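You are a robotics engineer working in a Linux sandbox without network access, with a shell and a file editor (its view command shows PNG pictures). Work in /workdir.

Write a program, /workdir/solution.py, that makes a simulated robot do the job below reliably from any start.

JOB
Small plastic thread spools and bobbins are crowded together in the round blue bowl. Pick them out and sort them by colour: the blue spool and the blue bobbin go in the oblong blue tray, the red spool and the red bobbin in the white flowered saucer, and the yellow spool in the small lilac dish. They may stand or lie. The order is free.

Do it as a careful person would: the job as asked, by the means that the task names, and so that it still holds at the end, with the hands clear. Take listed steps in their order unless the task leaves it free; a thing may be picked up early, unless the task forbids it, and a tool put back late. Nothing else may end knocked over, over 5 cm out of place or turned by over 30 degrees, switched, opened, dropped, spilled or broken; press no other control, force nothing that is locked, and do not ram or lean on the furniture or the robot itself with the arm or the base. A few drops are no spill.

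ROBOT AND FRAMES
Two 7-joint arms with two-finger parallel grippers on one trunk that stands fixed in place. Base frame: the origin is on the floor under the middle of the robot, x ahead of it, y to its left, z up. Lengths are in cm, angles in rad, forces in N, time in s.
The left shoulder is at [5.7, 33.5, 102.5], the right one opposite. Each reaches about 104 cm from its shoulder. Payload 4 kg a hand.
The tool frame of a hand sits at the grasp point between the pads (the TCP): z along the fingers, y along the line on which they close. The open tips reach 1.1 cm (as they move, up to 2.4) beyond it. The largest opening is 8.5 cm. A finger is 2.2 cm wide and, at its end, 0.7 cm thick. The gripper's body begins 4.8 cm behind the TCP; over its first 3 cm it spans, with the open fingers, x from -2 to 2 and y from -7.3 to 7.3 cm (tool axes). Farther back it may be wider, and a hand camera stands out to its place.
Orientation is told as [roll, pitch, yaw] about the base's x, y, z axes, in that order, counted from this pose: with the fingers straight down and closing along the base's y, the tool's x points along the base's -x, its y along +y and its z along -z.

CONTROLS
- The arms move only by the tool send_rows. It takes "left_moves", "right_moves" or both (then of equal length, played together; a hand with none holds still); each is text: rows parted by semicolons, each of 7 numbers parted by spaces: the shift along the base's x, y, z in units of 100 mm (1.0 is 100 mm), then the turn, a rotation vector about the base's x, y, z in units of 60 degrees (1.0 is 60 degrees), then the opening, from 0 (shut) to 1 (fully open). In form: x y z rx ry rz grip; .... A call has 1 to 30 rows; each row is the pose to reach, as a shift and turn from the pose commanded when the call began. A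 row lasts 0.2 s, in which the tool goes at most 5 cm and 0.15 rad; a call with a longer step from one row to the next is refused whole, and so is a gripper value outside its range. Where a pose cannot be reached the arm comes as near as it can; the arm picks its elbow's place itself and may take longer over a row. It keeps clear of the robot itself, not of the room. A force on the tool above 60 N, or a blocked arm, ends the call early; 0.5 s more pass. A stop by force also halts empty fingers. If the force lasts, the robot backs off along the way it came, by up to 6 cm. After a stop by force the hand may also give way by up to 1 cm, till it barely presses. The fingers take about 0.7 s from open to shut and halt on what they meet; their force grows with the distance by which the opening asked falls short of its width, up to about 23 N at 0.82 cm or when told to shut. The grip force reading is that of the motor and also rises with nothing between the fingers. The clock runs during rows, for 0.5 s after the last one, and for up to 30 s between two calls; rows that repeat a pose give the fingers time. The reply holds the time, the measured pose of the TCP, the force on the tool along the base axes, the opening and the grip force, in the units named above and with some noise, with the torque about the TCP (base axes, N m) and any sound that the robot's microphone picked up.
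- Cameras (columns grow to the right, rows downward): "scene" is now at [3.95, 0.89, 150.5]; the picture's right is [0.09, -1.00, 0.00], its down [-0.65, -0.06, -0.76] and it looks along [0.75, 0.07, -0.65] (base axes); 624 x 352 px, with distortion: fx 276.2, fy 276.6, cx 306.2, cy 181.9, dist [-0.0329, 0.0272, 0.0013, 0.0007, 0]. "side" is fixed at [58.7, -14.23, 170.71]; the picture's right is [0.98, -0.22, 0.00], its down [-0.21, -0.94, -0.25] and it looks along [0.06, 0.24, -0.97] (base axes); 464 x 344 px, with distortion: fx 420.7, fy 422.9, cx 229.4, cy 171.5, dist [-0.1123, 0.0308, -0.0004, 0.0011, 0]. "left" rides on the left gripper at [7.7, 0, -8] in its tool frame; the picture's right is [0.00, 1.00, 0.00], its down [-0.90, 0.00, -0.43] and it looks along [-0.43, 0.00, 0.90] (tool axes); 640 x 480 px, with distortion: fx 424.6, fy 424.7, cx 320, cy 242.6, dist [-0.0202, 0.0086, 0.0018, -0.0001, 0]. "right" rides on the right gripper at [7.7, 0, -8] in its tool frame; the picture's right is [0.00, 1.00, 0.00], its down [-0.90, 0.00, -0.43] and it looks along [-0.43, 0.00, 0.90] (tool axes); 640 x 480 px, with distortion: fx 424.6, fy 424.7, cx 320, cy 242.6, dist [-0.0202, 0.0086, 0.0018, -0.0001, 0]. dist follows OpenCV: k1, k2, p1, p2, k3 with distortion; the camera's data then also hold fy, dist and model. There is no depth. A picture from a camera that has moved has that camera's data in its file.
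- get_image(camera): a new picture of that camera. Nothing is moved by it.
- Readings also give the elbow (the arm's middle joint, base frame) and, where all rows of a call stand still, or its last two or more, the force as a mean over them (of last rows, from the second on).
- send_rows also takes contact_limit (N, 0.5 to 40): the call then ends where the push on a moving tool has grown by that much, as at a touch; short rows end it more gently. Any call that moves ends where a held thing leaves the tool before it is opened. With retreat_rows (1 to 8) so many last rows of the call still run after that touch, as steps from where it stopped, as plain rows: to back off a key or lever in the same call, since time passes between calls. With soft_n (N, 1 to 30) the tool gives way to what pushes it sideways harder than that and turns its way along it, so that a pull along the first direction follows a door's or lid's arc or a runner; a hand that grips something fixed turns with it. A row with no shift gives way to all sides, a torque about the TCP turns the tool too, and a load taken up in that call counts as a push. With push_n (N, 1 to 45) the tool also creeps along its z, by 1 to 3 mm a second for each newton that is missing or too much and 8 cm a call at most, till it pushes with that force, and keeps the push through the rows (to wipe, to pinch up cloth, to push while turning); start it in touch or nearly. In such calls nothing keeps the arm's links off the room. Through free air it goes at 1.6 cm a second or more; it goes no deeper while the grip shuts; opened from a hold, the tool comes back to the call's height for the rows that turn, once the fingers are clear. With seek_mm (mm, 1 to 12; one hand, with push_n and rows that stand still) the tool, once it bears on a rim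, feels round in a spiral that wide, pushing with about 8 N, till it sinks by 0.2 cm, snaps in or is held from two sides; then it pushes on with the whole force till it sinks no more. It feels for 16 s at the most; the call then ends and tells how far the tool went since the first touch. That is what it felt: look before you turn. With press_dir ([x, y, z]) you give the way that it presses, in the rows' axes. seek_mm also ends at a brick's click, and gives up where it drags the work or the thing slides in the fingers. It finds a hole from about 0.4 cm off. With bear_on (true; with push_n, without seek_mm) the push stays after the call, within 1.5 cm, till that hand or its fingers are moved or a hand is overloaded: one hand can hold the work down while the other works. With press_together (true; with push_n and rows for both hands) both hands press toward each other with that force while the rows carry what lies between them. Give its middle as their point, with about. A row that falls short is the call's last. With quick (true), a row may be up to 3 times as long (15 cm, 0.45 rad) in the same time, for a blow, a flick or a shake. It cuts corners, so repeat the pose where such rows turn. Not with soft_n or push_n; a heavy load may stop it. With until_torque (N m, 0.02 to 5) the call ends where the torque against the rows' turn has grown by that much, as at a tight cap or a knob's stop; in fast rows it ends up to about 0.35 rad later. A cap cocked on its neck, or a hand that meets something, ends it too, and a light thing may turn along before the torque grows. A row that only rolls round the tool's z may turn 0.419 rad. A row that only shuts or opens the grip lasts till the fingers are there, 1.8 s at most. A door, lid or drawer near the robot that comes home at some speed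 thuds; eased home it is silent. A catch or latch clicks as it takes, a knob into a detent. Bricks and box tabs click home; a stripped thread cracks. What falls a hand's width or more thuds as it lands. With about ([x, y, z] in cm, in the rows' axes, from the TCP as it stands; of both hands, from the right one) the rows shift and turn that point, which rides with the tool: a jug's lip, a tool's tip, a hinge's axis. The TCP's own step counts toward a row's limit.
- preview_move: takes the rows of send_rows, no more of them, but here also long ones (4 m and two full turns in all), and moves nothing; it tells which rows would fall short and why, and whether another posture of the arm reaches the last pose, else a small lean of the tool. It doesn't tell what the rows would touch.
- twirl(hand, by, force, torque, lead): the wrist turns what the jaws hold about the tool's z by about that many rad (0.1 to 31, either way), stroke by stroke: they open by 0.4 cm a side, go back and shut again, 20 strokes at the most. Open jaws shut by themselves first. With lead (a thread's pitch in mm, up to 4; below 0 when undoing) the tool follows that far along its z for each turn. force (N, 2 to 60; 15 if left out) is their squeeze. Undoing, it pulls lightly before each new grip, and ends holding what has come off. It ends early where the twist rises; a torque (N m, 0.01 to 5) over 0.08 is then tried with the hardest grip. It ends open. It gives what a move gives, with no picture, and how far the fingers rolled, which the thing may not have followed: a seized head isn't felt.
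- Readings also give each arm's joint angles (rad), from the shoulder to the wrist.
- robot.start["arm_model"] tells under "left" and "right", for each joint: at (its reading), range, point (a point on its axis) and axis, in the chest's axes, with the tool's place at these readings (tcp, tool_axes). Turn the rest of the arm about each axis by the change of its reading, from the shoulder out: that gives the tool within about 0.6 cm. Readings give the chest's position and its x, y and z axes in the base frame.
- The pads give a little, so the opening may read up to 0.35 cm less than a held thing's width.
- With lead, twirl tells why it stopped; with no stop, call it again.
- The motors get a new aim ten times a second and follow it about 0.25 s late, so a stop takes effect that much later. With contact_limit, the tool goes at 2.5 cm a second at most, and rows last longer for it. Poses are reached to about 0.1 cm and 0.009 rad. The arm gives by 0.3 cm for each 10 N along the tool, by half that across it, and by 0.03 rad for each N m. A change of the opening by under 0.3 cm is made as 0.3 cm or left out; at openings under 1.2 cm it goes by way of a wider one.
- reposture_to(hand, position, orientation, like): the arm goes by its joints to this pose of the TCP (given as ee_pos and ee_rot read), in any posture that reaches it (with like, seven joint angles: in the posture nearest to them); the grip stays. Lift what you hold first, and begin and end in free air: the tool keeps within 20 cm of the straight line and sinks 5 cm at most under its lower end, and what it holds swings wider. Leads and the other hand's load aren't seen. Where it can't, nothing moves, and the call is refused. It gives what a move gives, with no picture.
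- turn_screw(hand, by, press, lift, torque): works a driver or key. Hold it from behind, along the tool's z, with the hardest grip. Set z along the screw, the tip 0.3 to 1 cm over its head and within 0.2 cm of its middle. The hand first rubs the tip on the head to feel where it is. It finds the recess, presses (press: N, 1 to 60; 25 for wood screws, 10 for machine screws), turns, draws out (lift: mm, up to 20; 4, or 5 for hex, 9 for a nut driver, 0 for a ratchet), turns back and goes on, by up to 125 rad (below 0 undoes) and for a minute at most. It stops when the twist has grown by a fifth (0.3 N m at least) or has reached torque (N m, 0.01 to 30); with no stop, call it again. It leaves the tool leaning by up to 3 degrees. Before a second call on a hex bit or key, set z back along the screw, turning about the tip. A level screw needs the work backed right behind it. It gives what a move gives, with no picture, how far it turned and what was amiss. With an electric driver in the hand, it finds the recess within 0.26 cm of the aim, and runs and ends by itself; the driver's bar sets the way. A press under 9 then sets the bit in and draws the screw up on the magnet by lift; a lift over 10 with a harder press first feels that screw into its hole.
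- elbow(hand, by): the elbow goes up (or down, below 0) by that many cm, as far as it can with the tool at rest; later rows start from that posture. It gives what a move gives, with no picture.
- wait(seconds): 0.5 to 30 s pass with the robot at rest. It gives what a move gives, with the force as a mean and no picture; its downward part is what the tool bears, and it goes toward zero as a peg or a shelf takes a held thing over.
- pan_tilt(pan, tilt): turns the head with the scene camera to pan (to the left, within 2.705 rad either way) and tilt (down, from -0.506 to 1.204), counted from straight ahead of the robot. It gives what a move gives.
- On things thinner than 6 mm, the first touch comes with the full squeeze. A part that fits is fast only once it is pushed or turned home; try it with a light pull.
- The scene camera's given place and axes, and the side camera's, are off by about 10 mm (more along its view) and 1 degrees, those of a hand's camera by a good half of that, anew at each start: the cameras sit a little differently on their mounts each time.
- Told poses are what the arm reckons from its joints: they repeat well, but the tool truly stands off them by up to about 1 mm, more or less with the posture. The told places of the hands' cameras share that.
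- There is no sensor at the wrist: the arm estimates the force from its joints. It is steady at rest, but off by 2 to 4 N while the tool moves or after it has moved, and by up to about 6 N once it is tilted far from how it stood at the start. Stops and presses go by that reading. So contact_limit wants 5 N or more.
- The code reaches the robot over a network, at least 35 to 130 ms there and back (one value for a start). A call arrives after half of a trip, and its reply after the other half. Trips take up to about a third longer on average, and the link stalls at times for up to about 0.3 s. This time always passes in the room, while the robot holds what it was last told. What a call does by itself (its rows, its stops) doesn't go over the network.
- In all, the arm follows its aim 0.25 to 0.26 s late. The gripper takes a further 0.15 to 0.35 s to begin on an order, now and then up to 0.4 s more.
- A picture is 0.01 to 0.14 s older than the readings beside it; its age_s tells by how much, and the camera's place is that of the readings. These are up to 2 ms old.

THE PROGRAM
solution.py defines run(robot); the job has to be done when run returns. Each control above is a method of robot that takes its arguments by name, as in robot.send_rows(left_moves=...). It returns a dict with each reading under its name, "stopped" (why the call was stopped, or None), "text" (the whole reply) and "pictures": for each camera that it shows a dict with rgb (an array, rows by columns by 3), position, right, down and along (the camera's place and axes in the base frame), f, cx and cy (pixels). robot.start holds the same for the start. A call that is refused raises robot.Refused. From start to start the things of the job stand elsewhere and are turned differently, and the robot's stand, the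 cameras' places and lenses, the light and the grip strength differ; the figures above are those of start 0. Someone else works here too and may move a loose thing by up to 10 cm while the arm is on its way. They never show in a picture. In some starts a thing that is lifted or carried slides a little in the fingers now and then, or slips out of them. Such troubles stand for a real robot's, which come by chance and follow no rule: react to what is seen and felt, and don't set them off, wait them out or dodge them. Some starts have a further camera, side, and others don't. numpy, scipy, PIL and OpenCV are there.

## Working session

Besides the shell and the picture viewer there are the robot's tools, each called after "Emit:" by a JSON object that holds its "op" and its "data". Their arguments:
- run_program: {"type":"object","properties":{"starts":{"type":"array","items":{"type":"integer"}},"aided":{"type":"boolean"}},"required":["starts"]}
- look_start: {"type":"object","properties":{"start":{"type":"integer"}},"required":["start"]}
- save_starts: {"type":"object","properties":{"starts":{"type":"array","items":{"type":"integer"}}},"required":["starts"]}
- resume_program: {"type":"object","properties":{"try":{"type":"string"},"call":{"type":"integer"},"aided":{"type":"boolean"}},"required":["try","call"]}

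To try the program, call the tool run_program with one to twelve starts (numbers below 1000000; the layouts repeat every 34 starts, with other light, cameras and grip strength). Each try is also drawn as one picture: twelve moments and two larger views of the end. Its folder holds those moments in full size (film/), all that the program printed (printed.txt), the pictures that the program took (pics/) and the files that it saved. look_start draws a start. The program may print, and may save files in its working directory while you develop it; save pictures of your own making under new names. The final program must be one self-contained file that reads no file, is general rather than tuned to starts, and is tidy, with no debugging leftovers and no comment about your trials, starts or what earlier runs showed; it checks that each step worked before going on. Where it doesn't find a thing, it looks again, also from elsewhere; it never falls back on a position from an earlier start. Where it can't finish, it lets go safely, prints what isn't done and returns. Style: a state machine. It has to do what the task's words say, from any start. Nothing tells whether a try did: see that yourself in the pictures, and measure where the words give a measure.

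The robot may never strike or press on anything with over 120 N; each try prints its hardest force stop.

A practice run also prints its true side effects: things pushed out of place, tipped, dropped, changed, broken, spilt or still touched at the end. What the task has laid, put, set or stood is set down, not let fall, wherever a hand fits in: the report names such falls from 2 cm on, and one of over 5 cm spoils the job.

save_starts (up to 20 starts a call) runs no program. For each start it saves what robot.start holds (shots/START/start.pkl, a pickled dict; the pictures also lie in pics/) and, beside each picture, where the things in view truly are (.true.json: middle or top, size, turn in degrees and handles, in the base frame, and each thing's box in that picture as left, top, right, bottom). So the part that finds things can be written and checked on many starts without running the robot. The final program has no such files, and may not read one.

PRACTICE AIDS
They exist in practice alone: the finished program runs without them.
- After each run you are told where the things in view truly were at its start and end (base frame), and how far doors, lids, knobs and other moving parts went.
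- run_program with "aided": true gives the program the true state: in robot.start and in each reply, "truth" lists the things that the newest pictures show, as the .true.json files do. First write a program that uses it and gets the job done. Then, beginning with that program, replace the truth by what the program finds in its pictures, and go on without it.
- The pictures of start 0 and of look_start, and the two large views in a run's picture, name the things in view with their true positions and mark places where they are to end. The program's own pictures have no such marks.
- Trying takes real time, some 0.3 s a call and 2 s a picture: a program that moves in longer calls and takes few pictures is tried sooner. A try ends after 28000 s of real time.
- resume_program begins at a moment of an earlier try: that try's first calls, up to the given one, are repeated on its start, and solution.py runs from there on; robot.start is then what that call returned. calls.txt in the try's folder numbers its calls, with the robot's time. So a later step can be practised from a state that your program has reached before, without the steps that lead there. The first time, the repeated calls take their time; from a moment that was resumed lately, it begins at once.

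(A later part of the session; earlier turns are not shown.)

```bash
cd /workdir; cat dev/core.py dev/see1.py
```

```text
"""Sorts thread spools and bobbins by colour from a bowl into a tray, a saucer and a dish.

The hand cameras are calibrated on the grain of the table. Vessels and reels are found by fitting
their outlines to the pictures, and every new picture corrects what is believed about them.
The states of `Sorter` then move one reel at a time and check each step by sight or by touch.
"""
import itertools
import math
from collections import Counter, namedtuple
from dataclasses import dataclass, field, replace
from functools import cached_property, lru_cache

import cv2
import numpy as np
from scipy.ndimage import distance_transform_edt
from scipy.optimize import least_squares
from scipy.spatial.transform import Rotation

# Lengths are in cm, angles in degrees, places in the base frame.
UP = np.array([0.0, 0.0, 1.0])
HANDS = {"left": 1, "right": -1}
Job = namedtuple("Job", "kind colour vessel")
JOBS = [Job("spool", "blue", "tray"), Job("spool", "red", "saucer"), Job("spool", "yellow", "dish"),
        Job("bobbin", "red", "saucer"), Job("bobbin", "blue", "tray")]

MOST_PICKS = 7  # for each reel
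MOST_STATES = 500
LEAST_VOTES = 40  # pixels of thread that it takes to name a colour

FULL_OPENING = 8.5
UPPER_ARM, FOREARM, WRIST_TO_TCP = 42.1, 31.4, 31.0
WRIST_REACH = 71.8
SAFE_HEIGHT = 9.5  # of the TCP over the table, clear of standing spools
CAMERA_AT = np.array([7.7, 0.0, -8.0])
CAMERA_PITCH = 25.5

WOOD_COLOUR = np.array([124.0, 86.0, 50.0])
Size = namedtuple("Size", "radius length bore thread_radius thread_length")
REEL_SIZE = {"spool": Size(1.35, 5.5, 0.31, 1.25, 4.5), "bobbin": Size(1.0, 1.2, 0.26, 0.93, 0.9)}
# A vessel is a wall swept round a core: a point for the round ones, a rectangle for the tray.
# The wall is given as (distance from the core, height over the table), from the floor outward.
VESSEL_CORE = {"bowl": (0, 0), "saucer": (0, 0), "dish": (0, 0), "tray": (4.5, 2.5)}
VESSEL_WALL = {
    "bowl": [(4.9, 0.4), (5.1, 0.6), (5.45, 1.6), (5.65, 2.4), (6.0, 3.3), (6.4, 3.3)],
    "saucer": [(4.0, 0.6), (5.5, 1.3), (7.2, 2.8), (7.5, 2.8)],
    "dish": [(2.4, 0.4), (2.7, 0.6), (3.0, 2.1), (3.5, 2.1)],
    "tray": [(0.5, 0.2), (0.7, 1.6), (1.0, 1.6)],
}
VESSEL_FOOT = {"bowl": 4.6, "saucer": 4.2, "dish": 2.5, "tray": 0.85}
# log(red/green), its leeway, log(blue/green), darkest and brightest green
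VESSEL_TINT = {"bowl": (-0.28, 0.22, 0.08, 15, 140), "saucer": (0.0, 0.08, -0.03, 110, 400),
               "dish": (0.13, 0.09, 0.08, 45, 240), "tray": (-0.18, 0.12, 0.04, 90, 400)}
# hue, its leeway, least saturation
THREAD_HUES = {"red": (355, 18, 0.33), "yellow": (48, 11, 0.45), "green": (125, 27, 0.2),
               "blue": (235, 24, 0.18)}


# ------------------------------------------------------------------ geometry

def unit(v):
    return v / np.linalg.norm(v)


def heading(degrees):
    return np.array([math.cos(math.radians(degrees)), math.sin(math.radians(degrees)), 0.0])


def bearing_of(v):
    return math.degrees(math.atan2(v[1], v[0]))


def wrap(degrees):
    return (degrees + 180.0) % 360.0 - 180.0


def across(axis):
    """Two unit vectors square to an axis and to each other; the first one is level."""
    u = unit(np.cross(UP, axis)) if abs(axis[2]) < 0.9999 else np.array([1.0, 0.0, 0.0])
    return u, np.cross(axis, u)


@dataclass(frozen=True, eq=False)
class Pose:
    """A tool pose. The camera's side faces `bearing`, and the fingers lean that way by `lean`."""
    at: np.ndarray
    bearing: float
    lean: float
    roll: float = 0.0

    @cached_property
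    def axes(self):
        turn = Rotation.from_euler("ZXY", [self.bearing, self.roll, -self.lean], degrees=True)
        return turn.as_matrix() * [1, -1, -1]

    def shifted(self, by):
        return Pose(self.at + by, self.bearing, self.lean, self.roll)

    def at_height(self, z):
        return self.shifted((z - self.at[2]) * UP)

    def toward(self, other, t):
        return Pose(self.at + t * (other.at - self.at),
                    self.bearing + t * (other.bearing - self.bearing),
                    self.lean + t * (other.lean - self.lean),
                    self.roll + t * (other.roll - self.roll))

    def place(self, points):
        return self.at + points @ self.axes.T


def tip_reach(opening):
    """How far the fingertips stand beyond the TCP; they swing on a 5.75 cm link."""
    return math.sqrt(5.75 ** 2 - (opening / 2 - 0.55) ** 2) - 3.3


@lru_cache(maxsize=64)
def gripper_points(opening):
    """Points on the outline of both fingers and of the camera, in the tool frame."""
    sections = [(0, 0.7, 1.1), (0.5, 0.7, 1.1), (1.0, 1.25, 1.1), (1.7, 1.4, 1.1), (2.4, 1.6, 1.1),
                (3.1, 1.9, 1.2), (3.8, 2.3, 1.4), (4.6, 3.2, 1.8), (5.4, 4.2, 2.0), (6.5, 4.6, 2.0)]
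    points = [(x * wide, side * (opening / 2 + y * thick), tip_reach(opening) - back)
              for back, thick, wide in sections for side in (-1, 1)
              for x in (-1, 0, 1) for y in (0, 0.5, 1)]
    points += [CAMERA_AT + (x, y, 1.5) for x in (-2.5, 2.5) for y in (-2.5, 2.5)]
    return np.array(points)


@dataclass(eq=False)
class Reel:
    """A spool or a bobbin."""
    kind: str
    centre: np.ndarray
    axis: np.ndarray
    votes: Counter = field(default_factory=Counter)
    inspections: int = 0

    @property
    def colour(self):
        """The colour of the thread, if enough of it has been seen."""
        (colour, most), (_, second) = (self.votes.most_common() + [(None, 0)] * 2)[:2]
        return colour if most >= LEAST_VOTES and most > 3 * second else None

    @property
    def size(self):
        return REEL_SIZE[self.kind]

    @property
    def width(self):
        return 2 * self.size.radius

    @property
    def upright(self):
        return abs(self.axis[2]) > 0.8

    @property
    def slope(self):
        """Of a reel in the hand: the lean of the tool at which it is upright."""
        return -math.degrees(math.atan2(self.axis[0], self.axis[2]))

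    @property
    def half_height(self):
        rise = min(1.0, abs(self.axis[2]))
        return self.size.length / 2 * rise + self.size.thread_radius * math.sqrt(1 - rise ** 2)

    def in_hand(self, pose):
        """The reel in the frame of a tool at this pose, its axis pointing along the fingers."""
        axis = self.axis @ pose.axes
        return replace(self, centre=(self.centre - pose.at) @ pose.axes, axis=axis if axis[2] > 0 else -axis)

    def out_of_hand(self, pose):
        return replace(self, centre=pose.place(self.centre), axis=pose.axes @ self.axis)

    def ring(self, along, radius, count=24):
        u, v = across(self.axis)
        angles = np.linspace(0, 2 * np.pi, count, endpoint=False)[:, None]
        return self.centre + along * self.axis + radius * (np.cos(angles) * u + np.sin(angles) * v)

    def spine(self):
        """Points on the axis, well inside the ends."""
        return self.centre + np.outer((-1, 0, 1), (self.size.length / 2 - 0.6) * self.axis)

    def points(self):
        levels = np.linspace(-0.5, 0.5, 5 if self.kind == "spool" else 2) * self.size.length
        return np.vstack([self.ring(level, self.size.radius, 12) for level in levels])

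    def distance(self, points):
        offset = points - self.centre
        along = offset @ self.axis
        out = np.sqrt(np.maximum((offset ** 2).sum(-1) - along ** 2, 0)) - self.size.radius
        past = np.abs(along) - self.size.length / 2
        return np.hypot(np.maximum(out, 0), np.maximum(past, 0)) + np.minimum(np.maximum(out, past), 0)


def wall_field(wall, cell=0.05, size=260):
    """Signed distance to a wall's cross-section, by distance from the core and by height."""
    out, height = np.mgrid[:size, :size] * cell
    radii, heights = zip(*wall)
    solid = (out >= radii[0]) & (out <= radii[-1]) & (height <= np.interp(out, radii, heights))
    return (distance_transform_edt(~solid) - distance_transform_edt(solid)) * cell, cell


WALL_FIELD = {name: wall_field(wall) for name, wall in VESSEL_WALL.items()}


@dataclass(eq=False)
class Vessel:
    """The bowl, the saucer, the dish or the tray; `foot` is its middle on the table."""
    name: str
    foot: np.ndarray
    yaw: float = 0.0

    @property
    def wall(self):
        return VESSEL_WALL[self.name]

    @property
    def floor(self):
        return self.foot[2] + self.wall[0][1]

    def from_core(self, points):
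        offset = points - self.foot
        length, width = VESSEL_CORE[self.name]
        return np.hypot(np.maximum(np.abs(offset @ heading(self.yaw)) - length, 0),
                        np.maximum(np.abs(offset @ heading(self.yaw + 90)) - width, 0))

    def holds(self, point):
        return self.from_core(point) < self.wall[-2][0]

    def cuts_through(self, reel):
        """Whether the rim would run through a reel that stood at its place."""
        inside = self.holds(reel.ring(0, reel.size.radius - 0.4))
        return inside.any() and not inside.all()

    def stands_like(self, other):
        """Whether another sighting, if there is one, has the same place and turn."""
        return (other is not None and np.linalg.norm(other.foot - self.foot) <= 0.5
                and abs(wrap(2 * (other.yaw - self.yaw))) / 2 <= 8)

    def room_round(self, points):
        """How far the outermost of some points stays inside the foot of the wall."""
        return self.wall[1][0] - self.from_core(points).max()

    def distance(self, points):
        table, cell = WALL_FIELD[self.name]
        index = np.stack([self.from_core(points), points[..., 2] - self.foot[2]]) / cell
        return table[tuple(np.clip(np.rint(index).astype(int), 0, len(table) - 1))]

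    def far_side(self, source):
        """The level direction, away from a place, in which the floor has most room."""
        away = heading(bearing_of(self.foot - source))
        lengthwise = heading(self.yaw) * math.copysign(1, away @ heading(self.yaw))
        return lengthwise if any(VESSEL_CORE[self.name]) else away

    def spots(self):
        """Places on the flat floor where a reel may be put."""
        if self.name == "dish":
            local = [(0.0, 0.0)]
        elif self.name == "tray":
            local = [(a, b) for a in (-3.2, -2.2, -1.2, 0, 1.2, 2.2, 3.2) for b in (-1.2, 0, 1.2)]
        else:
            local = [(0.0, 0.0)] + [r * heading(a)[:2] for r in (1.0, 1.9) for a in range(0, 360, 45)]
        return [np.r_[(self.foot + a * heading(self.yaw) + b * heading(self.yaw + 90))[:2], self.floor]
                for a, b in local]


@dataclass
class World:
    """What the robot believes to be on the table."""
    table: float = None
    vessels: dict = field(default_factory=dict)
    reels: list = field(default_factory=list)

    def vessel_under(self, point):
        return next((v for v in self.vessels.values() if v.holds(point)), None)

    def ground(self, point):
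        vessel = self.vessel_under(point)
        return vessel.floor if vessel else self.table

    def clearance(self, points, skip=None, wall_grace=0.0):
        """The least distance from sets of points to any reel or, with some grace, to any wall."""
        low, high = (bound(points.reshape(-1, 3), axis=0) for bound in (np.min, np.max))
        gap = np.full(points.shape[:-2], 2.0)
        for vessel in self.vessels.values():
            if np.linalg.norm((np.clip(vessel.foot, low, high) - vessel.foot)[:2]) < 9.5:
                gap = np.minimum(gap, vessel.distance(points).min(-1) + wall_grace)
        for reel in self.reels:
            if reel is not skip and np.linalg.norm(np.clip(reel.centre, low, high) - reel.centre) < 5.0:
                gap = np.minimum(gap, reel.distance(points).min(-1))
        return gap

    def in_sight(self, points, eye, skip=None):
        """Which points are hidden from the eye by no wall and no reel."""
        rays = points[:, None] + np.arange(0.3, 9, 0.3)[:, None] * unit(eye - points.mean(0))
        return self.clearance(rays, skip) > 0.05


# ------------------------------------------------------------------ pictures

@dataclass(eq=False)
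class Lens:
    """What has been learnt about one hand camera: its turn and shift on the mount, its colour cast."""
    mount: np.ndarray = field(default_factory=lambda: np.zeros(6))
    gain: np.ndarray = field(default_factory=lambda: np.ones(3))


class Chart:
    """A square grid on a level plane; columns run along x and rows along y."""

    def __init__(self, middle, width, cell):
        self.cell, self.size = cell, int(width / cell)
        self.corner = middle - np.array([width / 2, width / 2, 0])

    def point(self, column, row):
        return self.corner + np.array([column, row, 0]) * self.cell


def sample(image, pixels):
    values = cv2.remap(image, np.array(pixels, np.float32, order="C", ndmin=3), None, cv2.INTER_LINEAR)
    return values.reshape(pixels.shape[:-1] + image.shape[2:])


class View:
    """One picture of a hand camera, freed of distortion, with the means to measure in it."""

    def __init__(self, picture, lens, tool, opening):
        self.lens, self.tool, self.opening = lens, tool, opening
        self.matrix = np.array([[picture["f"], 0, picture["cx"]],
                                [0, picture.get("fy", picture["f"]), picture["cy"]], [0, 0, 1]])
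        self.raw = cv2.undistort(picture["rgb"], self.matrix, np.array(picture.get("dist", np.zeros(5))))
        self.told_axes = np.array([picture["right"], picture["down"], picture["along"]]).T
        self.told_at = np.array(picture["position"])
        self.develop()

    def remount(self):
        self.axes = self.told_axes @ Rotation.from_rotvec(self.lens.mount[:3]).as_matrix()
        self.at = self.told_at + self.told_axes @ self.lens.mount[3:]

    def develop(self):
        """Applies what is known of the lens, and marks the pixels that the fingers leave free."""
        self.remount()
        self.rgb = cv2.GaussianBlur((self.raw * self.lens.gain).astype(np.float32), (0, 0), 0.7)
        self.free = np.zeros(self.raw.shape[:2], np.float32)
        self.free[2:-2, 2:-2] = 1
        fingers = gripper_points(self.opening)[:-4]
        for part in (fingers[fingers[:, 1] > 0], fingers[fingers[:, 1] <= 0]):
            self.paint(self.free, self.tool.place(part), 8 if self.lens.mount.any() else 35)
        self.shade = np.log(self.rgb + 10)
        hue, saturation, value = cv2.split(cv2.cvtColor(self.rgb / 255, cv2.COLOR_RGB2HSV))
        saturation = saturation * (value > 0.06)
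        self.threads = {colour: np.float32((np.abs(wrap(hue - middle)) < leeway) & (saturation > least))
                        for colour, (middle, leeway, least) in THREAD_HUES.items()}

    def paint(self, mask, points, margin):
        """Clears a mask within the outline of some points and a margin of pixels round it."""
        hull = cv2.convexHull(np.clip(self.pixels(points), -2000, 2000).astype(np.int32))
        cv2.fillConvexPoly(mask, hull, 0)
        cv2.polylines(mask, [hull], True, 0, 2 * margin)

    def pixels(self, points):
        rays = (points - self.at) @ self.axes @ self.matrix.T
        return rays[..., :2] / np.maximum(rays[..., 2:], 0.5)

    def scale(self, point):
        """Pixels to the cm at a point."""
        return self.matrix[0, 0] / max(1.0, (point - self.at) @ self.axes[:, 2])

    def slope(self, point):
        """How far the line of sight to a point is off the vertical."""
        return math.degrees(math.acos(unit(self.at - point)[2]))

    def frames(self, points):
        return sample(self.free, self.pixels(points)) > 0.99

    def on_level(self, pixels, height):
        rays = np.c_[pixels, np.ones(len(pixels))] @ np.linalg.inv(self.matrix).T @ self.axes.T
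        return self.at + rays * ((height - self.at[2]) / np.minimum(rays[:, 2:], -0.05))

    def middle(self, height):
        return self.on_level(self.matrix[None, :2, 2], height)[0]

    def chart(self, height, cell):
        """A chart of what the picture shows of a level."""
        middle = self.middle(height)
        return Chart(middle, 2.0 * np.linalg.norm(middle - self.at), cell)

    def from_above(self, image, chart):
        """An image as it would look from straight above if everything lay on the chart's level."""
        to_rays = np.column_stack([chart.cell * np.eye(3)[:, :2], chart.corner - self.at])
        return cv2.warpPerspective(image, self.matrix @ self.axes.T @ to_rays, (chart.size, chart.size),
                                   flags=cv2.INTER_LINEAR | cv2.WARP_INVERSE_MAP)


# ------------------------------------------------------------------ calibration on the table's grain

def wood_mask(view):
    red, green, blue = cv2.split(cv2.GaussianBlur(view.rgb, (0, 0), 1.3))
    wood = (red > 1.25 * blue + 4) & (red > 0.95 * green) & (red > 45) & (view.free > 0)
    return cv2.erode(wood.astype(np.uint8), np.ones((7, 7), np.uint8)).astype(np.float32)


def grain(view, chart):
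    """The fine pattern of the bare table top from above, and where it is valid."""
    mask = wood_mask(view)
    shade = view.from_above(np.log(view.raw.mean(2, dtype=np.float32) + 10) * mask, chart)
    weight = view.from_above(mask, chart)
    fine, coarse = (cv2.GaussianBlur(shade, (0, 0), s) / (cv2.GaussianBlur(weight, (0, 0), s) + 1e-4)
                    for s in (1.0, 4.0))
    return (fine - coarse) * (weight > 0.99), weight > 0.99


def table_height(first, second):
    """The level on which the grain of two views coincides, or None."""
    lowest_camera = min(first.at[2], second.at[2])
    best, height = 0.25, None
    for level in np.arange(lowest_camera - 65, lowest_camera - 15, 0.4):
        chart = Chart((first.middle(level) + second.middle(level)) / 2, 45, 0.2)
        (a, valid_a), (b, valid_b) = grain(first, chart), grain(second, chart)
        both = valid_a & valid_b
        if both.sum() > 2000:
            match = cv2.matchTemplate(a * both, (b * both)[2:-2, 2:-2], cv2.TM_CCORR_NORMED).max()
            if match > best:
                best, height = match, level
    return height


def grain_matches(first, second, chart, reach, half=20):
    """Pairs of chart points at which two charts of the grain show the same patch."""
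    pairs = []
    span = half + reach
    for row in range(span, chart.size - span, 24):
        for column in range(span, chart.size - span, 24):
            patch = np.s_[row - half:row + half + 1, column - half:column + half + 1]
            if min(first[1][patch].mean(), second[1][patch].mean()) < 0.85:
                continue
            window = second[0][row - span:row + span + 1, column - span:column + span + 1]
            score = cv2.matchTemplate(window, first[0][patch], cv2.TM_CCOEFF_NORMED)
            r, c = np.unravel_index(score.argmax(), score.shape)
            if score[r, c] < 0.65 or min(r, c) == 0 or max(r, c) == 2 * reach:
                continue
            s = score[r - 1:r + 2, c - 1:c + 2]
            twist = (s[2, 2] + s[0, 0] - s[2, 0] - s[0, 2]) / 4
            curve = np.array([[s[1, 2] + s[1, 0] - 2 * s[1, 1], twist],
                              [twist, s[2, 1] + s[0, 1] - 2 * s[1, 1]]])
            if np.linalg.eigvalsh(curve)[1] < -0.006:
                fine = np.linalg.solve(curve, [s[1, 0] - s[1, 2], s[0, 1] - s[2, 1]]) / 2
                pairs.append((chart.point(column, row),
                              chart.point(column + c - reach + fine[0], row + r - reach + fine[1])))
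    return np.array(pairs)


def calibrate(views, middle):
    """Fits the lenses so that all views show the grain near a point of the table in the same place.

    Returns the table's height, or None if the views do not agree well enough.
    """
    lenses = list(dict.fromkeys(view.lens for view in views))
    guess = np.r_[np.zeros(6 * len(lenses)), middle[2]]
    links = []

    def misfit(x):
        mounts = x[:-1].reshape(-1, 6)
        for lens, mount in zip(lenses, mounts):
            lens.mount = mount
        for view in views:
            view.remount()
        gaps = [(a.on_level(in_a, x[-1]) - b.on_level(in_b, x[-1]))[:, :2].ravel()
                * min(1, 4 / len(in_a) ** 0.5) for a, in_a, b, in_b in links]
        return np.concatenate([*gaps, 3 * mounts[:, :3].ravel(), 0.05 * mounts[:, 3:].ravel()])

    for reach in (28, 10, 4):
        misfit(guess)
        chart = Chart(np.r_[middle[:2], guess[-1]], 60, 0.1)
        grains = [grain(view, chart) for view in views]
        links.clear()
        for (a, grain_a), (b, grain_b) in itertools.combinations(zip(views, grains), 2):
            pairs = grain_matches(grain_a, grain_b, chart, reach)
            if len(pairs) >= 3:
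                links.append((a, a.pixels(pairs[:, 0]), b, b.pixels(pairs[:, 1])))
        if len(links) < len(views):
            return None
        guess = least_squares(misfit, guess, loss="soft_l1", f_scale=0.05, x_scale="jac", max_nfev=30).x
    if np.median(np.abs(misfit(guess))) > 0.08:
        return None
    for lens in lenses:
        wood = np.vstack([view.raw[wood_mask(view) > 0] for view in views if view.lens is lens])
        lens.gain = WOOD_COLOUR / np.median(wood, axis=0)
    for view in views:
        view.develop()
    return guess[-1]
```

```bash
cd /workdir; cat dev/see2.py dev/plan.py
```

```text
# ------------------------------------------------------------------ outlines

def trace_edges(view, image, points, tangents, reach):
    """Looks square to an outline, up to `reach` off it, for the strongest step in an image.

    Returns each step's pixel, the direction looked along, and the step's height (NaN if not in view).
    """
    start = view.pixels(points)
    normals = (view.pixels(points + 0.05 * tangents) - start)[:, ::-1] * [1, -1]
    normals /= np.linalg.norm(normals, axis=1, keepdims=True) + 1e-9
    span = math.ceil(reach * view.scale(points.mean(0)) + 1.5)
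    steps = np.arange(-span, span + 0.1, 0.5)
    probes = start[:, None] + steps[:, None] * normals[:, None]
    values = np.atleast_3d(sample(image, probes))
    rise = np.linalg.norm(values[:, 6:] - values[:, :-6], axis=2)
    seen = sample(view.free, probes).min(1) > 0.99
    return start + steps[3 + rise.argmax(1), None] * normals, normals, np.where(seen, rise.max(1), np.nan)


def fit_outline(view, image, outline, guess, reaches, least_step, prior=lambda x: []):
    """Fits the parameters of an outline to the edges in an image, looking less far in each round.

    outline(x) gives points, their tangents, and which of them face the camera.
    Returns the parameters, the share of points in view, and the share of those that lie on an edge.
    """
    def misses(x):
        return ((view.pixels(outline(x)[0]) - found) * normals).sum(1) / view.scale(points.mean(0))

    for reach in [*reaches, None]:
        points, tangents, shown = outline(guess)
        found, normals, rise = trace_edges(view, image, points, tangents, reach or 0.3)
        strong = shown & (rise > least_step)
        if reach and strong.sum() >= 8:
            guess = least_squares(lambda x: np.r_[misses(x)[strong], prior(x)], guess,
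                                  loss="cauchy", f_scale=reach / 4, max_nfev=8).x
    in_view = (shown & np.isfinite(rise)).sum()
    return guess, in_view / shown.sum(), (strong & (np.abs(misses(guess)) < 0.15)).sum() / max(in_view, 1)


# ------------------------------------------------------------------ finding vessels

def vessel_outline(vessel, view):
    """A vessel's silhouette: its rim or, where the outer wall shows, its foot."""
    turn = np.array([heading(vessel.yaw), heading(vessel.yaw + 90)])
    around = 6.0 * np.array([heading(angle)[:2] for angle in range(0, 360, 5)])
    core = np.clip(around, np.negative(VESSEL_CORE[vessel.name]), VESSEL_CORE[vessel.name])
    normals = (around - core) / np.linalg.norm(around - core, axis=1, keepdims=True) @ turn
    radius, height = vessel.wall[-1]
    rim = vessel.foot + core @ turn + radius * normals + (height - 0.1) * UP
    foot = vessel.foot + core @ turn + VESSEL_FOOT[vessel.name] * normals
    foot_shows = ((view.on_level(view.pixels(foot), rim[0, 2]) - rim) * normals).sum(1) > 0
    return np.where(foot_shows[:, None], foot, rim), np.cross(UP, normals), np.ones(len(rim), bool)


def locate_vessel(view, name, table, warmth):
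    """The place where a patch of the vessel's shape and tint stands out most from the wood, or None."""
    chart = view.chart(table + VESSEL_WALL[name][-1][1], 0.25)
    red, green, blue = cv2.split(np.log(view.rgb + 5))
    redness, leeway, blueness, darkest, brightest = VESSEL_TINT[name]
    tinted = ((np.hypot((red - green - redness) / leeway, (blue - green - blueness) / 0.15) < 1)
              & (view.rgb[..., 1] > darkest) & (view.rgb[..., 1] < brightest))
    tinted, evidence = (view.from_above(image.astype(np.float32) * view.free, chart)
                        for image in (tinted, 0.5 * tinted + np.where(warmth < 0.08, 0.5, -1.0)))
    grid = chart.cell * np.dstack([*np.mgrid[-36:37, -36:37][::-1], np.zeros((73, 73))])
    best, found = 0.5, None
    for yaw in range(0, 180, 10) if any(VESSEL_CORE[name]) else (0,):
        out = Vessel(name, np.zeros(3), yaw).from_core(grid) - VESSEL_WALL[name][-1][0]
        inside, around = (np.float32(part / part.sum()) for part in (out < 0, (out > 0) & (out < 1.4)))
        score = cv2.filter2D(evidence, -1, inside - around, borderType=cv2.BORDER_CONSTANT)
        score *= cv2.filter2D(tinted, -1, inside, borderType=cv2.BORDER_CONSTANT) > 0.22
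        _, top, _, where = cv2.minMaxLoc(score)
        if top > best:
            best, found = top, Vessel(name, np.r_[chart.point(*where)[:2], table], yaw)
    return found


def fit_vessel(view, warmth, rough, reaches):
    """The vessel fitted to the edges near a rough place, with the shares that fit_outline gives."""
    def build(x):
        yaw = rough.yaw + 10 * x[2] * any(VESSEL_CORE[rough.name])
        return Vessel(rough.name, rough.foot + (x[0], x[1], 0), yaw)

    x, in_view, on_edge = fit_outline(view, warmth, lambda x: vessel_outline(build(x), view),
                                      np.zeros(3), reaches, 0.035, lambda x: 0.03 * x)
    return build(x), in_view, on_edge


def update_vessel(world, view, name):
    """Enters a vessel where this view shows it, or strikes it out if its known place is seen to be bare."""
    red, _, blue = cv2.split(view.rgb)
    warmth = (red - blue) / (red + blue + 160)
    known, to_beat = world.vessels.get(name), 0.0
    if known and view.slope(known.foot) < 45:
        fitted, in_view, on_edge = fit_vessel(view, warmth, known, (0.5, 0.3))
        to_beat = in_view * on_edge + 0.15
        if min(in_view, on_edge) > 0.62:
            world.vessels[name] = fitted
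        elif in_view > 0.35 and on_edge < 0.4 and view.slope(known.foot) < 35:
            del world.vessels[name]
    rough = locate_vessel(view, name, world.table, warmth)
    if rough and view.slope(rough.foot) < 45:
        fitted, in_view, on_edge = fit_vessel(view, warmth, rough, (1.0, 0.5, 0.3))
        if min(in_view, on_edge) > 0.62 and in_view * on_edge > to_beat:
            world.vessels[name] = fitted


# ------------------------------------------------------------------ finding reels

def face_outline(reel, radius):
    """A circle on the upper flange of a standing reel."""
    points = reel.ring(reel.size.length / 2, radius)
    return points, np.cross(UP, points - reel.centre) / radius, np.ones(len(points), bool)


def near_arc(reel, eye, along, radius, half_angle, count=9):
    """The part of a circle round a reel's axis that faces an eye, with its tangents."""
    side = unit(np.cross(reel.axis, eye - reel.centre))
    angles = np.radians(np.linspace(-half_angle, half_angle, count))[:, None]
    outward = np.cos(angles) * np.cross(side, reel.axis) + np.sin(angles) * side
    return reel.centre + along * reel.axis + radius * outward, np.cross(reel.axis, outward)


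def thread_outline(reel, eye, fringe=0.0):
    """The border of a reel's thread as an eye sees it: an arc at each flange, and both sides.

    The sides fade into their surroundings, so they may seem to lie out or in by a `fringe`.
    """
    radius, length = reel.size.thread_radius, reel.size.thread_length
    parts = [near_arc(reel, eye, end * length / 2, radius, 55) for end in (-1, 1)]
    parts += [(near_arc(reel, eye, level * length, radius + fringe, 87, 2)[0], [reel.axis] * 2)
              for level in np.linspace(-0.35, 0.35, 6)]
    points, tangents = (np.vstack(part) for part in zip(*parts))
    return points, tangents, np.ones(len(points), bool)


def thread_patch(reel, eye, world):
    """Points on a reel's thread, and the area that each of them shows to an eye."""
    radius, length = reel.size.thread_radius, reel.size.thread_length
    levels = np.linspace(-0.42, 0.42, 9) * length
    points = np.vstack([reel.ring(level, radius) for level in levels])
    along = np.repeat(levels, len(points) // len(levels))
    sight = unit(eye - reel.centre)
    facing = (points - reel.centre - along[:, None] * reel.axis) @ sight / radius
    rise = sight @ reel.axis
    clear_of_flange = (length / 2 - along * np.sign(rise)) * facing > 0.15 * abs(rise)
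    shown = (facing > 0.1) & clear_of_flange & world.in_sight(points, eye, reel)
    return points, facing * shown * 2 * np.pi * radius * length / len(points)


def thread_votes(view, reel, world):
    """For each colour, the area in pixels that it takes of the reel's thread in this view."""
    points, area = thread_patch(reel, view.at, world)
    area = area * view.frames(points) * view.scale(reel.centre) ** 2
    pixels = view.pixels(points)
    return Counter({colour: area @ sample(mask, pixels) for colour, mask in view.threads.items()})


def dark_holes(view, height):
    """Points of a level where a small dark spot is ringed by grey or white."""
    chart = view.chart(height, 0.08)
    distance = np.hypot(*np.mgrid[-9:10, -9:10]) * chart.cell
    face = cv2.erode(view.from_above(view.rgb.min(2) * view.free, chart),
                     ((distance > 0.47) & (distance < 0.68)).astype(np.uint8))
    hole = cv2.GaussianBlur(view.from_above(view.rgb.mean(2), chart), (0, 0), 1.5)
    contrast = (face - hole) / (face + 20) * (face > 35)
    rows, columns = np.nonzero((contrast > 0.12) & (contrast == cv2.dilate(contrast, np.ones((11, 11)))))
    return [chart.point(columns[i], rows[i]) for i in np.argsort(-contrast[rows, columns])[:20]]


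def standing_reels(view, world):
    """The reels that stand on a flange, found by the bore and the rim of the upper one.

    One that seems to stand in a vessel's wall really leans on it, and is left out.
    """
    seeds = dark_holes(view, world.table + 3.5)
    seeds += [reel.centre + reel.half_height * UP for reel in world.reels if reel.upright]
    found = []
    for seed in filter(view.frames, seeds):
        best, choice = 0.5, None
        for kind, size in REEL_SIZE.items():
            top = view.on_level(view.pixels(seed[None]), world.table + size.length)[0]
            top = view.on_level(view.pixels(seed[None]), world.ground(top) + size.length)[0]

            def build(x):
                return Reel(kind, np.r_[x, top[2] - size.length / 2], UP)

            x, _, on_bore = fit_outline(view, view.shade, lambda x: face_outline(build(x), size.bore),
                                        top[:2], (0.2, 0.1), 0.2)
            _, in_view, on_rim = fit_outline(view, view.shade, lambda x: face_outline(build(x), size.radius),
                                             x, (), 0.06)
            if on_rim > best and on_rim + on_bore > 1.25 and in_view > 0.5 and view.slope(top) < 52:
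                best, choice = on_rim, build(x)
        if choice and all(np.linalg.norm(choice.centre - other.centre) > 1.2 for other in found):
            found.append(choice)
    return [reel for reel in found if not any(vessel.cuts_through(reel) for vessel in world.vessels.values())]


def has_flanges(view, world, reel):
    """Whether the picture shows pale, colourless plastic where the reel's flanges would be."""
    along = (reel.size.length + reel.size.thread_length) / 4
    points = np.vstack([near_arc(reel, view.at, end * along, reel.size.radius, 50)[0] for end in (-1, 1)])
    colours = sample(view.rgb, view.pixels(points))
    pale = colours.min(1) > np.maximum(0.62 * colours.max(1), 40)
    return pale.sum() >= 0.6 * max(world.in_sight(points, view.at, reel).sum(), 9)


def fallen_reel(view, world, kind, patch):
    """The lying or leaning reel that best explains a patch of thread colour, or None."""
    blob = np.argwhere(patch)[:, ::-1]
    spread = view.on_level(blob, world.table + 1.5)
    middle = spread.mean(0)
    long_way = bearing_of(np.linalg.eigh(np.cov(spread[:, :2].T))[1][:, 1])
    soft_patch = cv2.GaussianBlur(patch, (0, 0), 1.0)

    def overlap(reel):
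        points, shown = thread_patch(reel, view.at, world)
        both = shown @ sample(patch, view.pixels(points))
        return both / (shown.sum() + max(len(blob) / view.scale(points.mean(0)) ** 2 - both, 0))

    best, found = 0.55, None
    for turn, pitch in itertools.product((0, 90), np.radians((0, -17, 17, -33, 33, -48, 48, 88))):
        def build(x):
            """x holds the place, the yaw in units of 20 degrees, and the fringe."""
            reel = Reel(kind, middle, heading(20 * x[2]) * math.cos(pitch) + UP * math.sin(pitch))
            return replace(reel, centre=np.r_[x[:2], world.ground(middle) + reel.half_height])

        x = np.array([*middle[:2], (long_way + turn) / 20, 0.0])
        drawn = view.pixels(thread_outline(build(x), view.at)[0]).mean(0)
        x[:2] += np.subtract(*view.on_level(np.array([blob.mean(0), drawn]), build(x).centre[2]))[:2]
        if overlap(build(x)) < 0.45:
            continue
        x, _, on_edge = fit_outline(view, soft_patch, lambda x: thread_outline(build(x), view.at, x[3]),
                                    x, (0.6, 0.3, 0.2), 0.3, lambda x: [0.3 * x[3]])
        reel = build(x)
        at_rest = pitch == 0 or reel.upright or world.clearance(reel.points()) < 0.8
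        score = overlap(reel) * (0.7 + 0.3 * on_edge) + 0.03 * (pitch == 0)
        if at_rest and score > best:
            best, found = score, reel
    plausible = found and not found.upright and view.frames(found.points()).mean() > 0.9
    return found if plausible and has_flanges(view, world, found) else None


def fallen_reels(view, world):
    """The job's reels that do not stand, found by patches of thread that no standing reel accounts for."""
    world = replace(world, reels=[reel for reel in world.reels if reel.upright])
    open_ground = view.free.copy()
    for reel in world.reels:
        if view.slope(reel.centre) < 70:
            view.paint(open_ground, reel.points(), 3)
    border = cv2.dilate(1 - view.free, np.ones((7, 7))) > 0
    found = []
    for kind, colour, _ in JOBS:
        full_area = 2 * REEL_SIZE[kind].thread_radius * REEL_SIZE[kind].thread_length
        patches = np.uint8(view.threads[colour] * open_ground)
        patches = cv2.morphologyEx(patches, cv2.MORPH_OPEN, np.ones((3, 3)))
        count, labels, stats, middles = cv2.connectedComponentsWithStats(patches)
        for label in range(1, count):
            middle = view.on_level(middles[label][None], world.table + 1.5)[0]
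            share = stats[label, cv2.CC_STAT_AREA] / view.scale(middle) ** 2 / full_area
            if 0.4 < share < 1.8 and view.slope(middle) < 45 and not border[labels == label].any():
                found.append(fallen_reel(view, world, kind, np.float32(labels == label)))
    return [reel for reel in found if reel]


def proves_gone(view, world, reel):
    """Whether a view that has not found a reel shows its place plainly, and none of its thread there."""
    points, area = thread_patch(reel, view.at, world)
    in_view = area @ view.frames(points)
    coloured = thread_votes(view, reel, world)[reel.colour] / view.scale(reel.centre) ** 2
    half_side = reel.size.thread_radius * reel.size.thread_length
    if view.slope(reel.centre) > 40 or coloured > max(0.4 * in_view, 0.1 * half_side):
        return False
    if not reel.upright:
        return in_view > half_side
    top = reel.centre + reel.half_height * UP + 0.9 * np.array([heading(a) for a in range(0, 360, 45)])
    return view.frames(top).all() and world.in_sight(top, view.at, reel).all()


def update_reels(world, view, seen, standing):
    """Merges the standing, or the fallen, reels of a view into the world. Returns their entries."""
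    entries = []
    for reel in seen:
        same = next((known for known in world.reels if known.kind == reel.kind and known not in entries
                     and np.linalg.norm(known.centre - reel.centre) < 1.0), None)
        if same:
            same.centre, same.axis = reel.centre, reel.axis
        else:
            world.reels.append(reel)
        entries.append(same or reel)
    for known in [reel for reel in world.reels if reel not in entries]:
        displaced = any(known.distance(entry.spine()).min() < 0.3 for entry in entries)
        if displaced or (known.upright == standing and proves_gone(view, world, known)):
            world.reels.remove(known)
    return entries


def absorb(world, view):
    """Brings the world up to date with a view. Returns the reels that it shows."""
    for name in VESSEL_WALL:
        update_vessel(world, view, name)
    shown = update_reels(world, view, standing_reels(view, world), True)
    shown += update_reels(world, view, fallen_reels(view, world), False)
    for reel in shown:
        reel.votes.update(thread_votes(view, reel, world))
    return shown


# ------------------------------------------------------------------ planning

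@dataclass
class Grip:
    """A way to take or leave a reel: the tool's pose and the opening with which it comes or goes."""
    pose: Pose
    opening: float
    clearance: float
    cost: float
    leeway: float = 1.4  # by which the tool may go lower to feel for the floor

    def still_fits(self, room):
        """Whether a clearance measured later is ample, or about as good as the planned one."""
        return room >= min(self.clearance, 0.4) - 0.25


class Planner:
    """Chooses one hand's poses for looking, picking, carrying and setting down."""

    def __init__(self, world, shoulder):
        self.world = world
        self.shoulder = shoulder

    def outward(self, point):
        return bearing_of(point - self.shoulder)

    def reaches(self, pose, lift=0.0):
        """Whether the arm gets there, and that much higher, with its elbow up and its wrist bent down."""
        fingers = pose.axes[:, 2]
        for rise in {0.0, lift}:
            arm = pose.at + rise * UP - WRIST_TO_TCP * fingers - self.shoulder
            span = np.linalg.norm(arm)
            if not 35.0 < span < WRIST_REACH:
                return False
            droop = (math.acos((FOREARM ** 2 + span ** 2 - UPPER_ARM ** 2) / (2 * FOREARM * span))
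                     - math.asin(arm[2] / span))
            if fingers @ (heading(bearing_of(arm)) * math.sin(droop) + UP * math.cos(droop)) > -0.27:
                return False
        return True

    def route(self, start, end):
        """Poses along a straight line, leaning more or less on the way where the arm needs it."""
        def within_reach(pose):
            options = (replace(pose, lean=pose.lean + more) for more in sorted(range(-24, 25, 3), key=abs))
            return next(filter(self.reaches, options), pose)

        line = [start.toward(end, sixths / 6) for sixths in range(1, 6)]
        return [end] if all(map(self.reaches, line)) else [*map(within_reach, line), end]

    def aimed(self, target, distance, swing, lean):
        """The pose of a given attitude whose camera has a target in the middle of its picture."""
        pose = Pose(np.zeros(3), self.outward(target) + swing, lean)
        along = replace(pose, lean=lean - CAMERA_PITCH).axes[:, 2]
        return pose.shifted(target - distance * along - pose.place(CAMERA_AT))

    def viewpoint(self, target, eye):
        """A pose with the camera at `eye` and the target well within its picture, or None."""
        best, found = math.inf, None
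        for swing, lean in itertools.product(range(-90, 91, 15), range(-5, 50, 5)):
            pose = Pose(np.zeros(3), self.outward(target) + swing, lean)
            sight = unit(target - eye) @ pose.axes
            above = math.degrees(math.atan2(sight[0], sight[2])) + CAMERA_PITCH
            aside = math.degrees(math.asin(sight[1]))
            cost = math.hypot(above, aside) + 0.1 * abs(swing)
            if -12 < above < 20 and abs(aside) < 27 and cost < best:
                pose = pose.shifted(eye - pose.place(CAMERA_AT))
                if pose.at[2] > self.world.table + SAFE_HEIGHT and self.reaches(pose):
                    best, found = cost, pose
        return found

    def overhead(self, target, height):
        """A pose that looks down on a target from as nearly straight above as the arm can, or None."""
        eyes = (np.r_[(target - back * heading(self.outward(target)))[:2], self.world.table + height]
                for back in range(0, 26, 2))
        return next(filter(None, (self.viewpoint(target, eye) for eye in eyes)), None)

    def side_views(self, reel):
        """Poses that look at a reel's thread from the side, those that see most of it first."""
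        options = []
        for azimuth in range(0, 360, 30):
            eye = np.r_[(reel.centre + 16.0 * heading(azimuth))[:2], self.world.table + 21.0]
            pose = self.viewpoint(reel.centre, eye)
            if pose:
                shown = thread_patch(reel, eye, self.world)[1].sum()
                options.append((0.001 * abs(pose.bearing - self.outward(pose.at)) - shown, pose))
        return [pose for _, pose in sorted(options, key=lambda option: option[0])]

    def swept_clearance(self, points, skip=None, wall_grace=0.15):
        """Clearance of points that come straight down to where they are."""
        swept = np.concatenate([points + rise * UP for rise in (0.0, 0.8, 1.8)], axis=-2)
        return self.world.clearance(swept, skip, wall_grace)

    def grasp_poses(self, reel):
        """Poses that have a reel squarely between the fingers, clear of the ground, each with a cost."""
        u, v = across(reel.axis)
        width = reel.width
        tall = reel.kind == "spool" and reel.upright
        ground = self.world.ground(reel.centre)
        for angle in np.radians(np.arange(0, 360, 10)):
            closing = math.cos(angle) * u + math.sin(angle) * v
            swing = wrap(bearing_of(closing) + 90 - self.outward(reel.centre))
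            if abs(closing[2]) > 0.4 or abs(swing) > 100:
                continue
            for lean, along in itertools.product(range(-5, 45, 5), (1.1, 1.7) if tall else (0.0,)):
                pose = Pose(reel.centre + along * np.sign(reel.axis[2]) * reel.axis,
                            self.outward(reel.centre) + swing, lean, -math.degrees(math.asin(closing[2])))
                fingers = pose.axes[:, 2]
                pose = pose.shifted(fingers * ((1.6 if tall else 1.1) - tip_reach(width)))
                sunk = ground + 0.2 - pose.place(gripper_points(width))[:, 2].min()
                pose = pose.shifted(max(sunk, 0) * UP)
                bite = (pose.at - reel.centre) @ fingers + tip_reach(width)
                if (tall or bite > (-0.2 if reel.upright else 0.3)) and self.reaches(pose, 8.0):
                    yield pose, along + 0.05 * abs(lean) + 0.06 * abs(pose.roll) + 0.006 * abs(swing)

    def grasp(self, reel, vessel):
        """The best grip on a reel from which this hand can also set it down in a vessel, or None."""
        width = reel.width
        margins = (1.5, 0.9) if reel.kind == "spool" else (0.9, 0.6)
        shifts = np.array(list(itertools.product((0, -0.35, 0.35, -0.7, 0.7), (0, -0.4, 0.4))))
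        best, delivery = None, {}
        for pose, base_cost in sorted(self.grasp_poses(reel), key=lambda option: option[1]):
            if best and base_cost - 10 * (margins[0] / 2 + 0.1) - 1.0 > best.cost:
                break
            held = reel.in_hand(pose)
            attitude = round(held.slope / 5)
            if attitude not in delivery:
                delivery[attitude] = self.delivery_cost(held, vessel, pose)
            if delivery[attitude] is None:
                continue
            for margin in margins:
                aside = shifts[:, 1] * margin / 2
                offsets = shifts[:, :1] * heading(pose.bearing) + aside[:, None] * pose.axes[:, 1]
                fingers = pose.place(gripper_points(width + margin))
                gaps = self.swept_clearance(fingers + offsets[:, None], reel)
                costs = (base_cost - 10 * np.minimum(gaps, margin / 2 + 0.1 - np.abs(aside))
                         - np.minimum(gaps, 1.0) + 4 * shifts[:, 0] ** 2 + delivery[attitude])
                i = costs.argmin()
                if best is None or costs[i] < best.cost:
                    best = Grip(pose.shifted(offsets[i]), width + margin, gaps[i], costs[i])
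        return best

    def delivery_cost(self, held, vessel, start):
        """What a hold costs at the vessel, in spots out of reach and lack of room; None if it is no use."""
        missed = [not any(self.release_poses(held, [spot], (0, -45, 45))) for spot in vessel.spots()]
        if all(missed):
            return None
        room = self.release(held, vessel, start, start.at, False).clearance
        return 8 * np.mean(missed) + 10 * max(0.4 - room, 0)

    def release_poses(self, held, spots, swings):
        """Poses within reach in which the held reel stands on a spot or, failing that, lies on it."""
        if -15 <= held.slope <= 65:
            square, tilts, rolls = held.slope, (0,) if held.kind == "spool" else (0, 8, -8), (0,)
        else:
            square, tilts, rolls = (held.slope + 130) % 180 - 40, (0, 12, -12, 24), (0, -12, 12)
        leans = np.unique(np.clip(np.add(square, tilts), -15, 50))
        for spot, swing, lean, roll in itertools.product(spots, swings, leans, rolls):
            pose = Pose(np.zeros(3), self.outward(spot) + swing, lean, roll)
            placed = held.out_of_hand(pose)
            pose = pose.shifted(spot + placed.half_height * UP - placed.centre)
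            if self.reaches(pose, 8.0):
                yield pose, 0.15 * (abs(lean - square) + abs(roll)) + 0.006 * abs(swing)

    def release(self, held, vessel, start, source, leave_room):
        """The best way from `start` to set the held reel down in a vessel, or None.

        To leave room for another reel, it is put on the side away from the `source` of both.
        Where opening fingers would jam between the walls, they stop a little short of the floor.
        """
        width = held.width
        body = held.points()
        ways = [(1.2, 0.0), (0.7, 0.0)] + [(0.6, short) for short in (0.4, 0.8, 1.2) if vessel.name == "dish"]
        aim = vessel.foot + 2.2 * leave_room * vessel.far_side(source)
        options = []
        for pose, cost in self.release_poses(held, vessel.spots(), range(-90, 91, 15)):
            cost += 0.004 * abs(pose.bearing - start.bearing)
            cost += np.linalg.norm((pose.place(held.centre) - aim)[:2]) * (0.7 if leave_room else 0.2)
            body_gap = self.swept_clearance(pose.place(body), wall_grace=1.0)
            floor_gap = vessel.room_round(pose.place(body)) + 0.1
            for margin, short in ways:
                stop = pose.shifted(short * UP)
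                finger_gap = self.swept_clearance(stop.place(gripper_points(width + margin)))
                gap = min(body_gap, floor_gap, finger_gap)
                jam_risk = max(0.3 - finger_gap, 0) + max(0.3 - body_gap, 0)
                merit = 10 * min(gap, 0.8) + min(gap, 1.4) + margin - 30 * jam_risk - 8 * short
                options.append(Grip(stop, width + margin, gap, cost - merit, 0.0 if short else 1.4))
        options = sorted(options, key=lambda option: option.cost)[:24]
        for option in options:
            option.cost += max(0.0, self.carry_height(start, option.pose, held) - option.pose.at[2] - 4.5)
        return min(options, key=lambda option: option.cost, default=None)

    def passing_height(self, start, end, points):
        """The lowest TCP height at which tool points pass over everything between two poses."""
        count = 2 + int(np.linalg.norm(end.at - start.at) + abs(end.bearing - start.bearing) / 10)
        path = np.vstack([start.toward(end, t).at_height(0).place(points) for t in np.linspace(0, 1, count)])
        height = self.world.table + 4.5 - path[:, 2].min()
        while self.world.clearance(path + height * UP) < 0.7:
            height += 0.4
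        return height

    def carry_height(self, start, end, held):
        return self.passing_height(start, end, np.vstack([held.points(), gripper_points(held.width)]))
```

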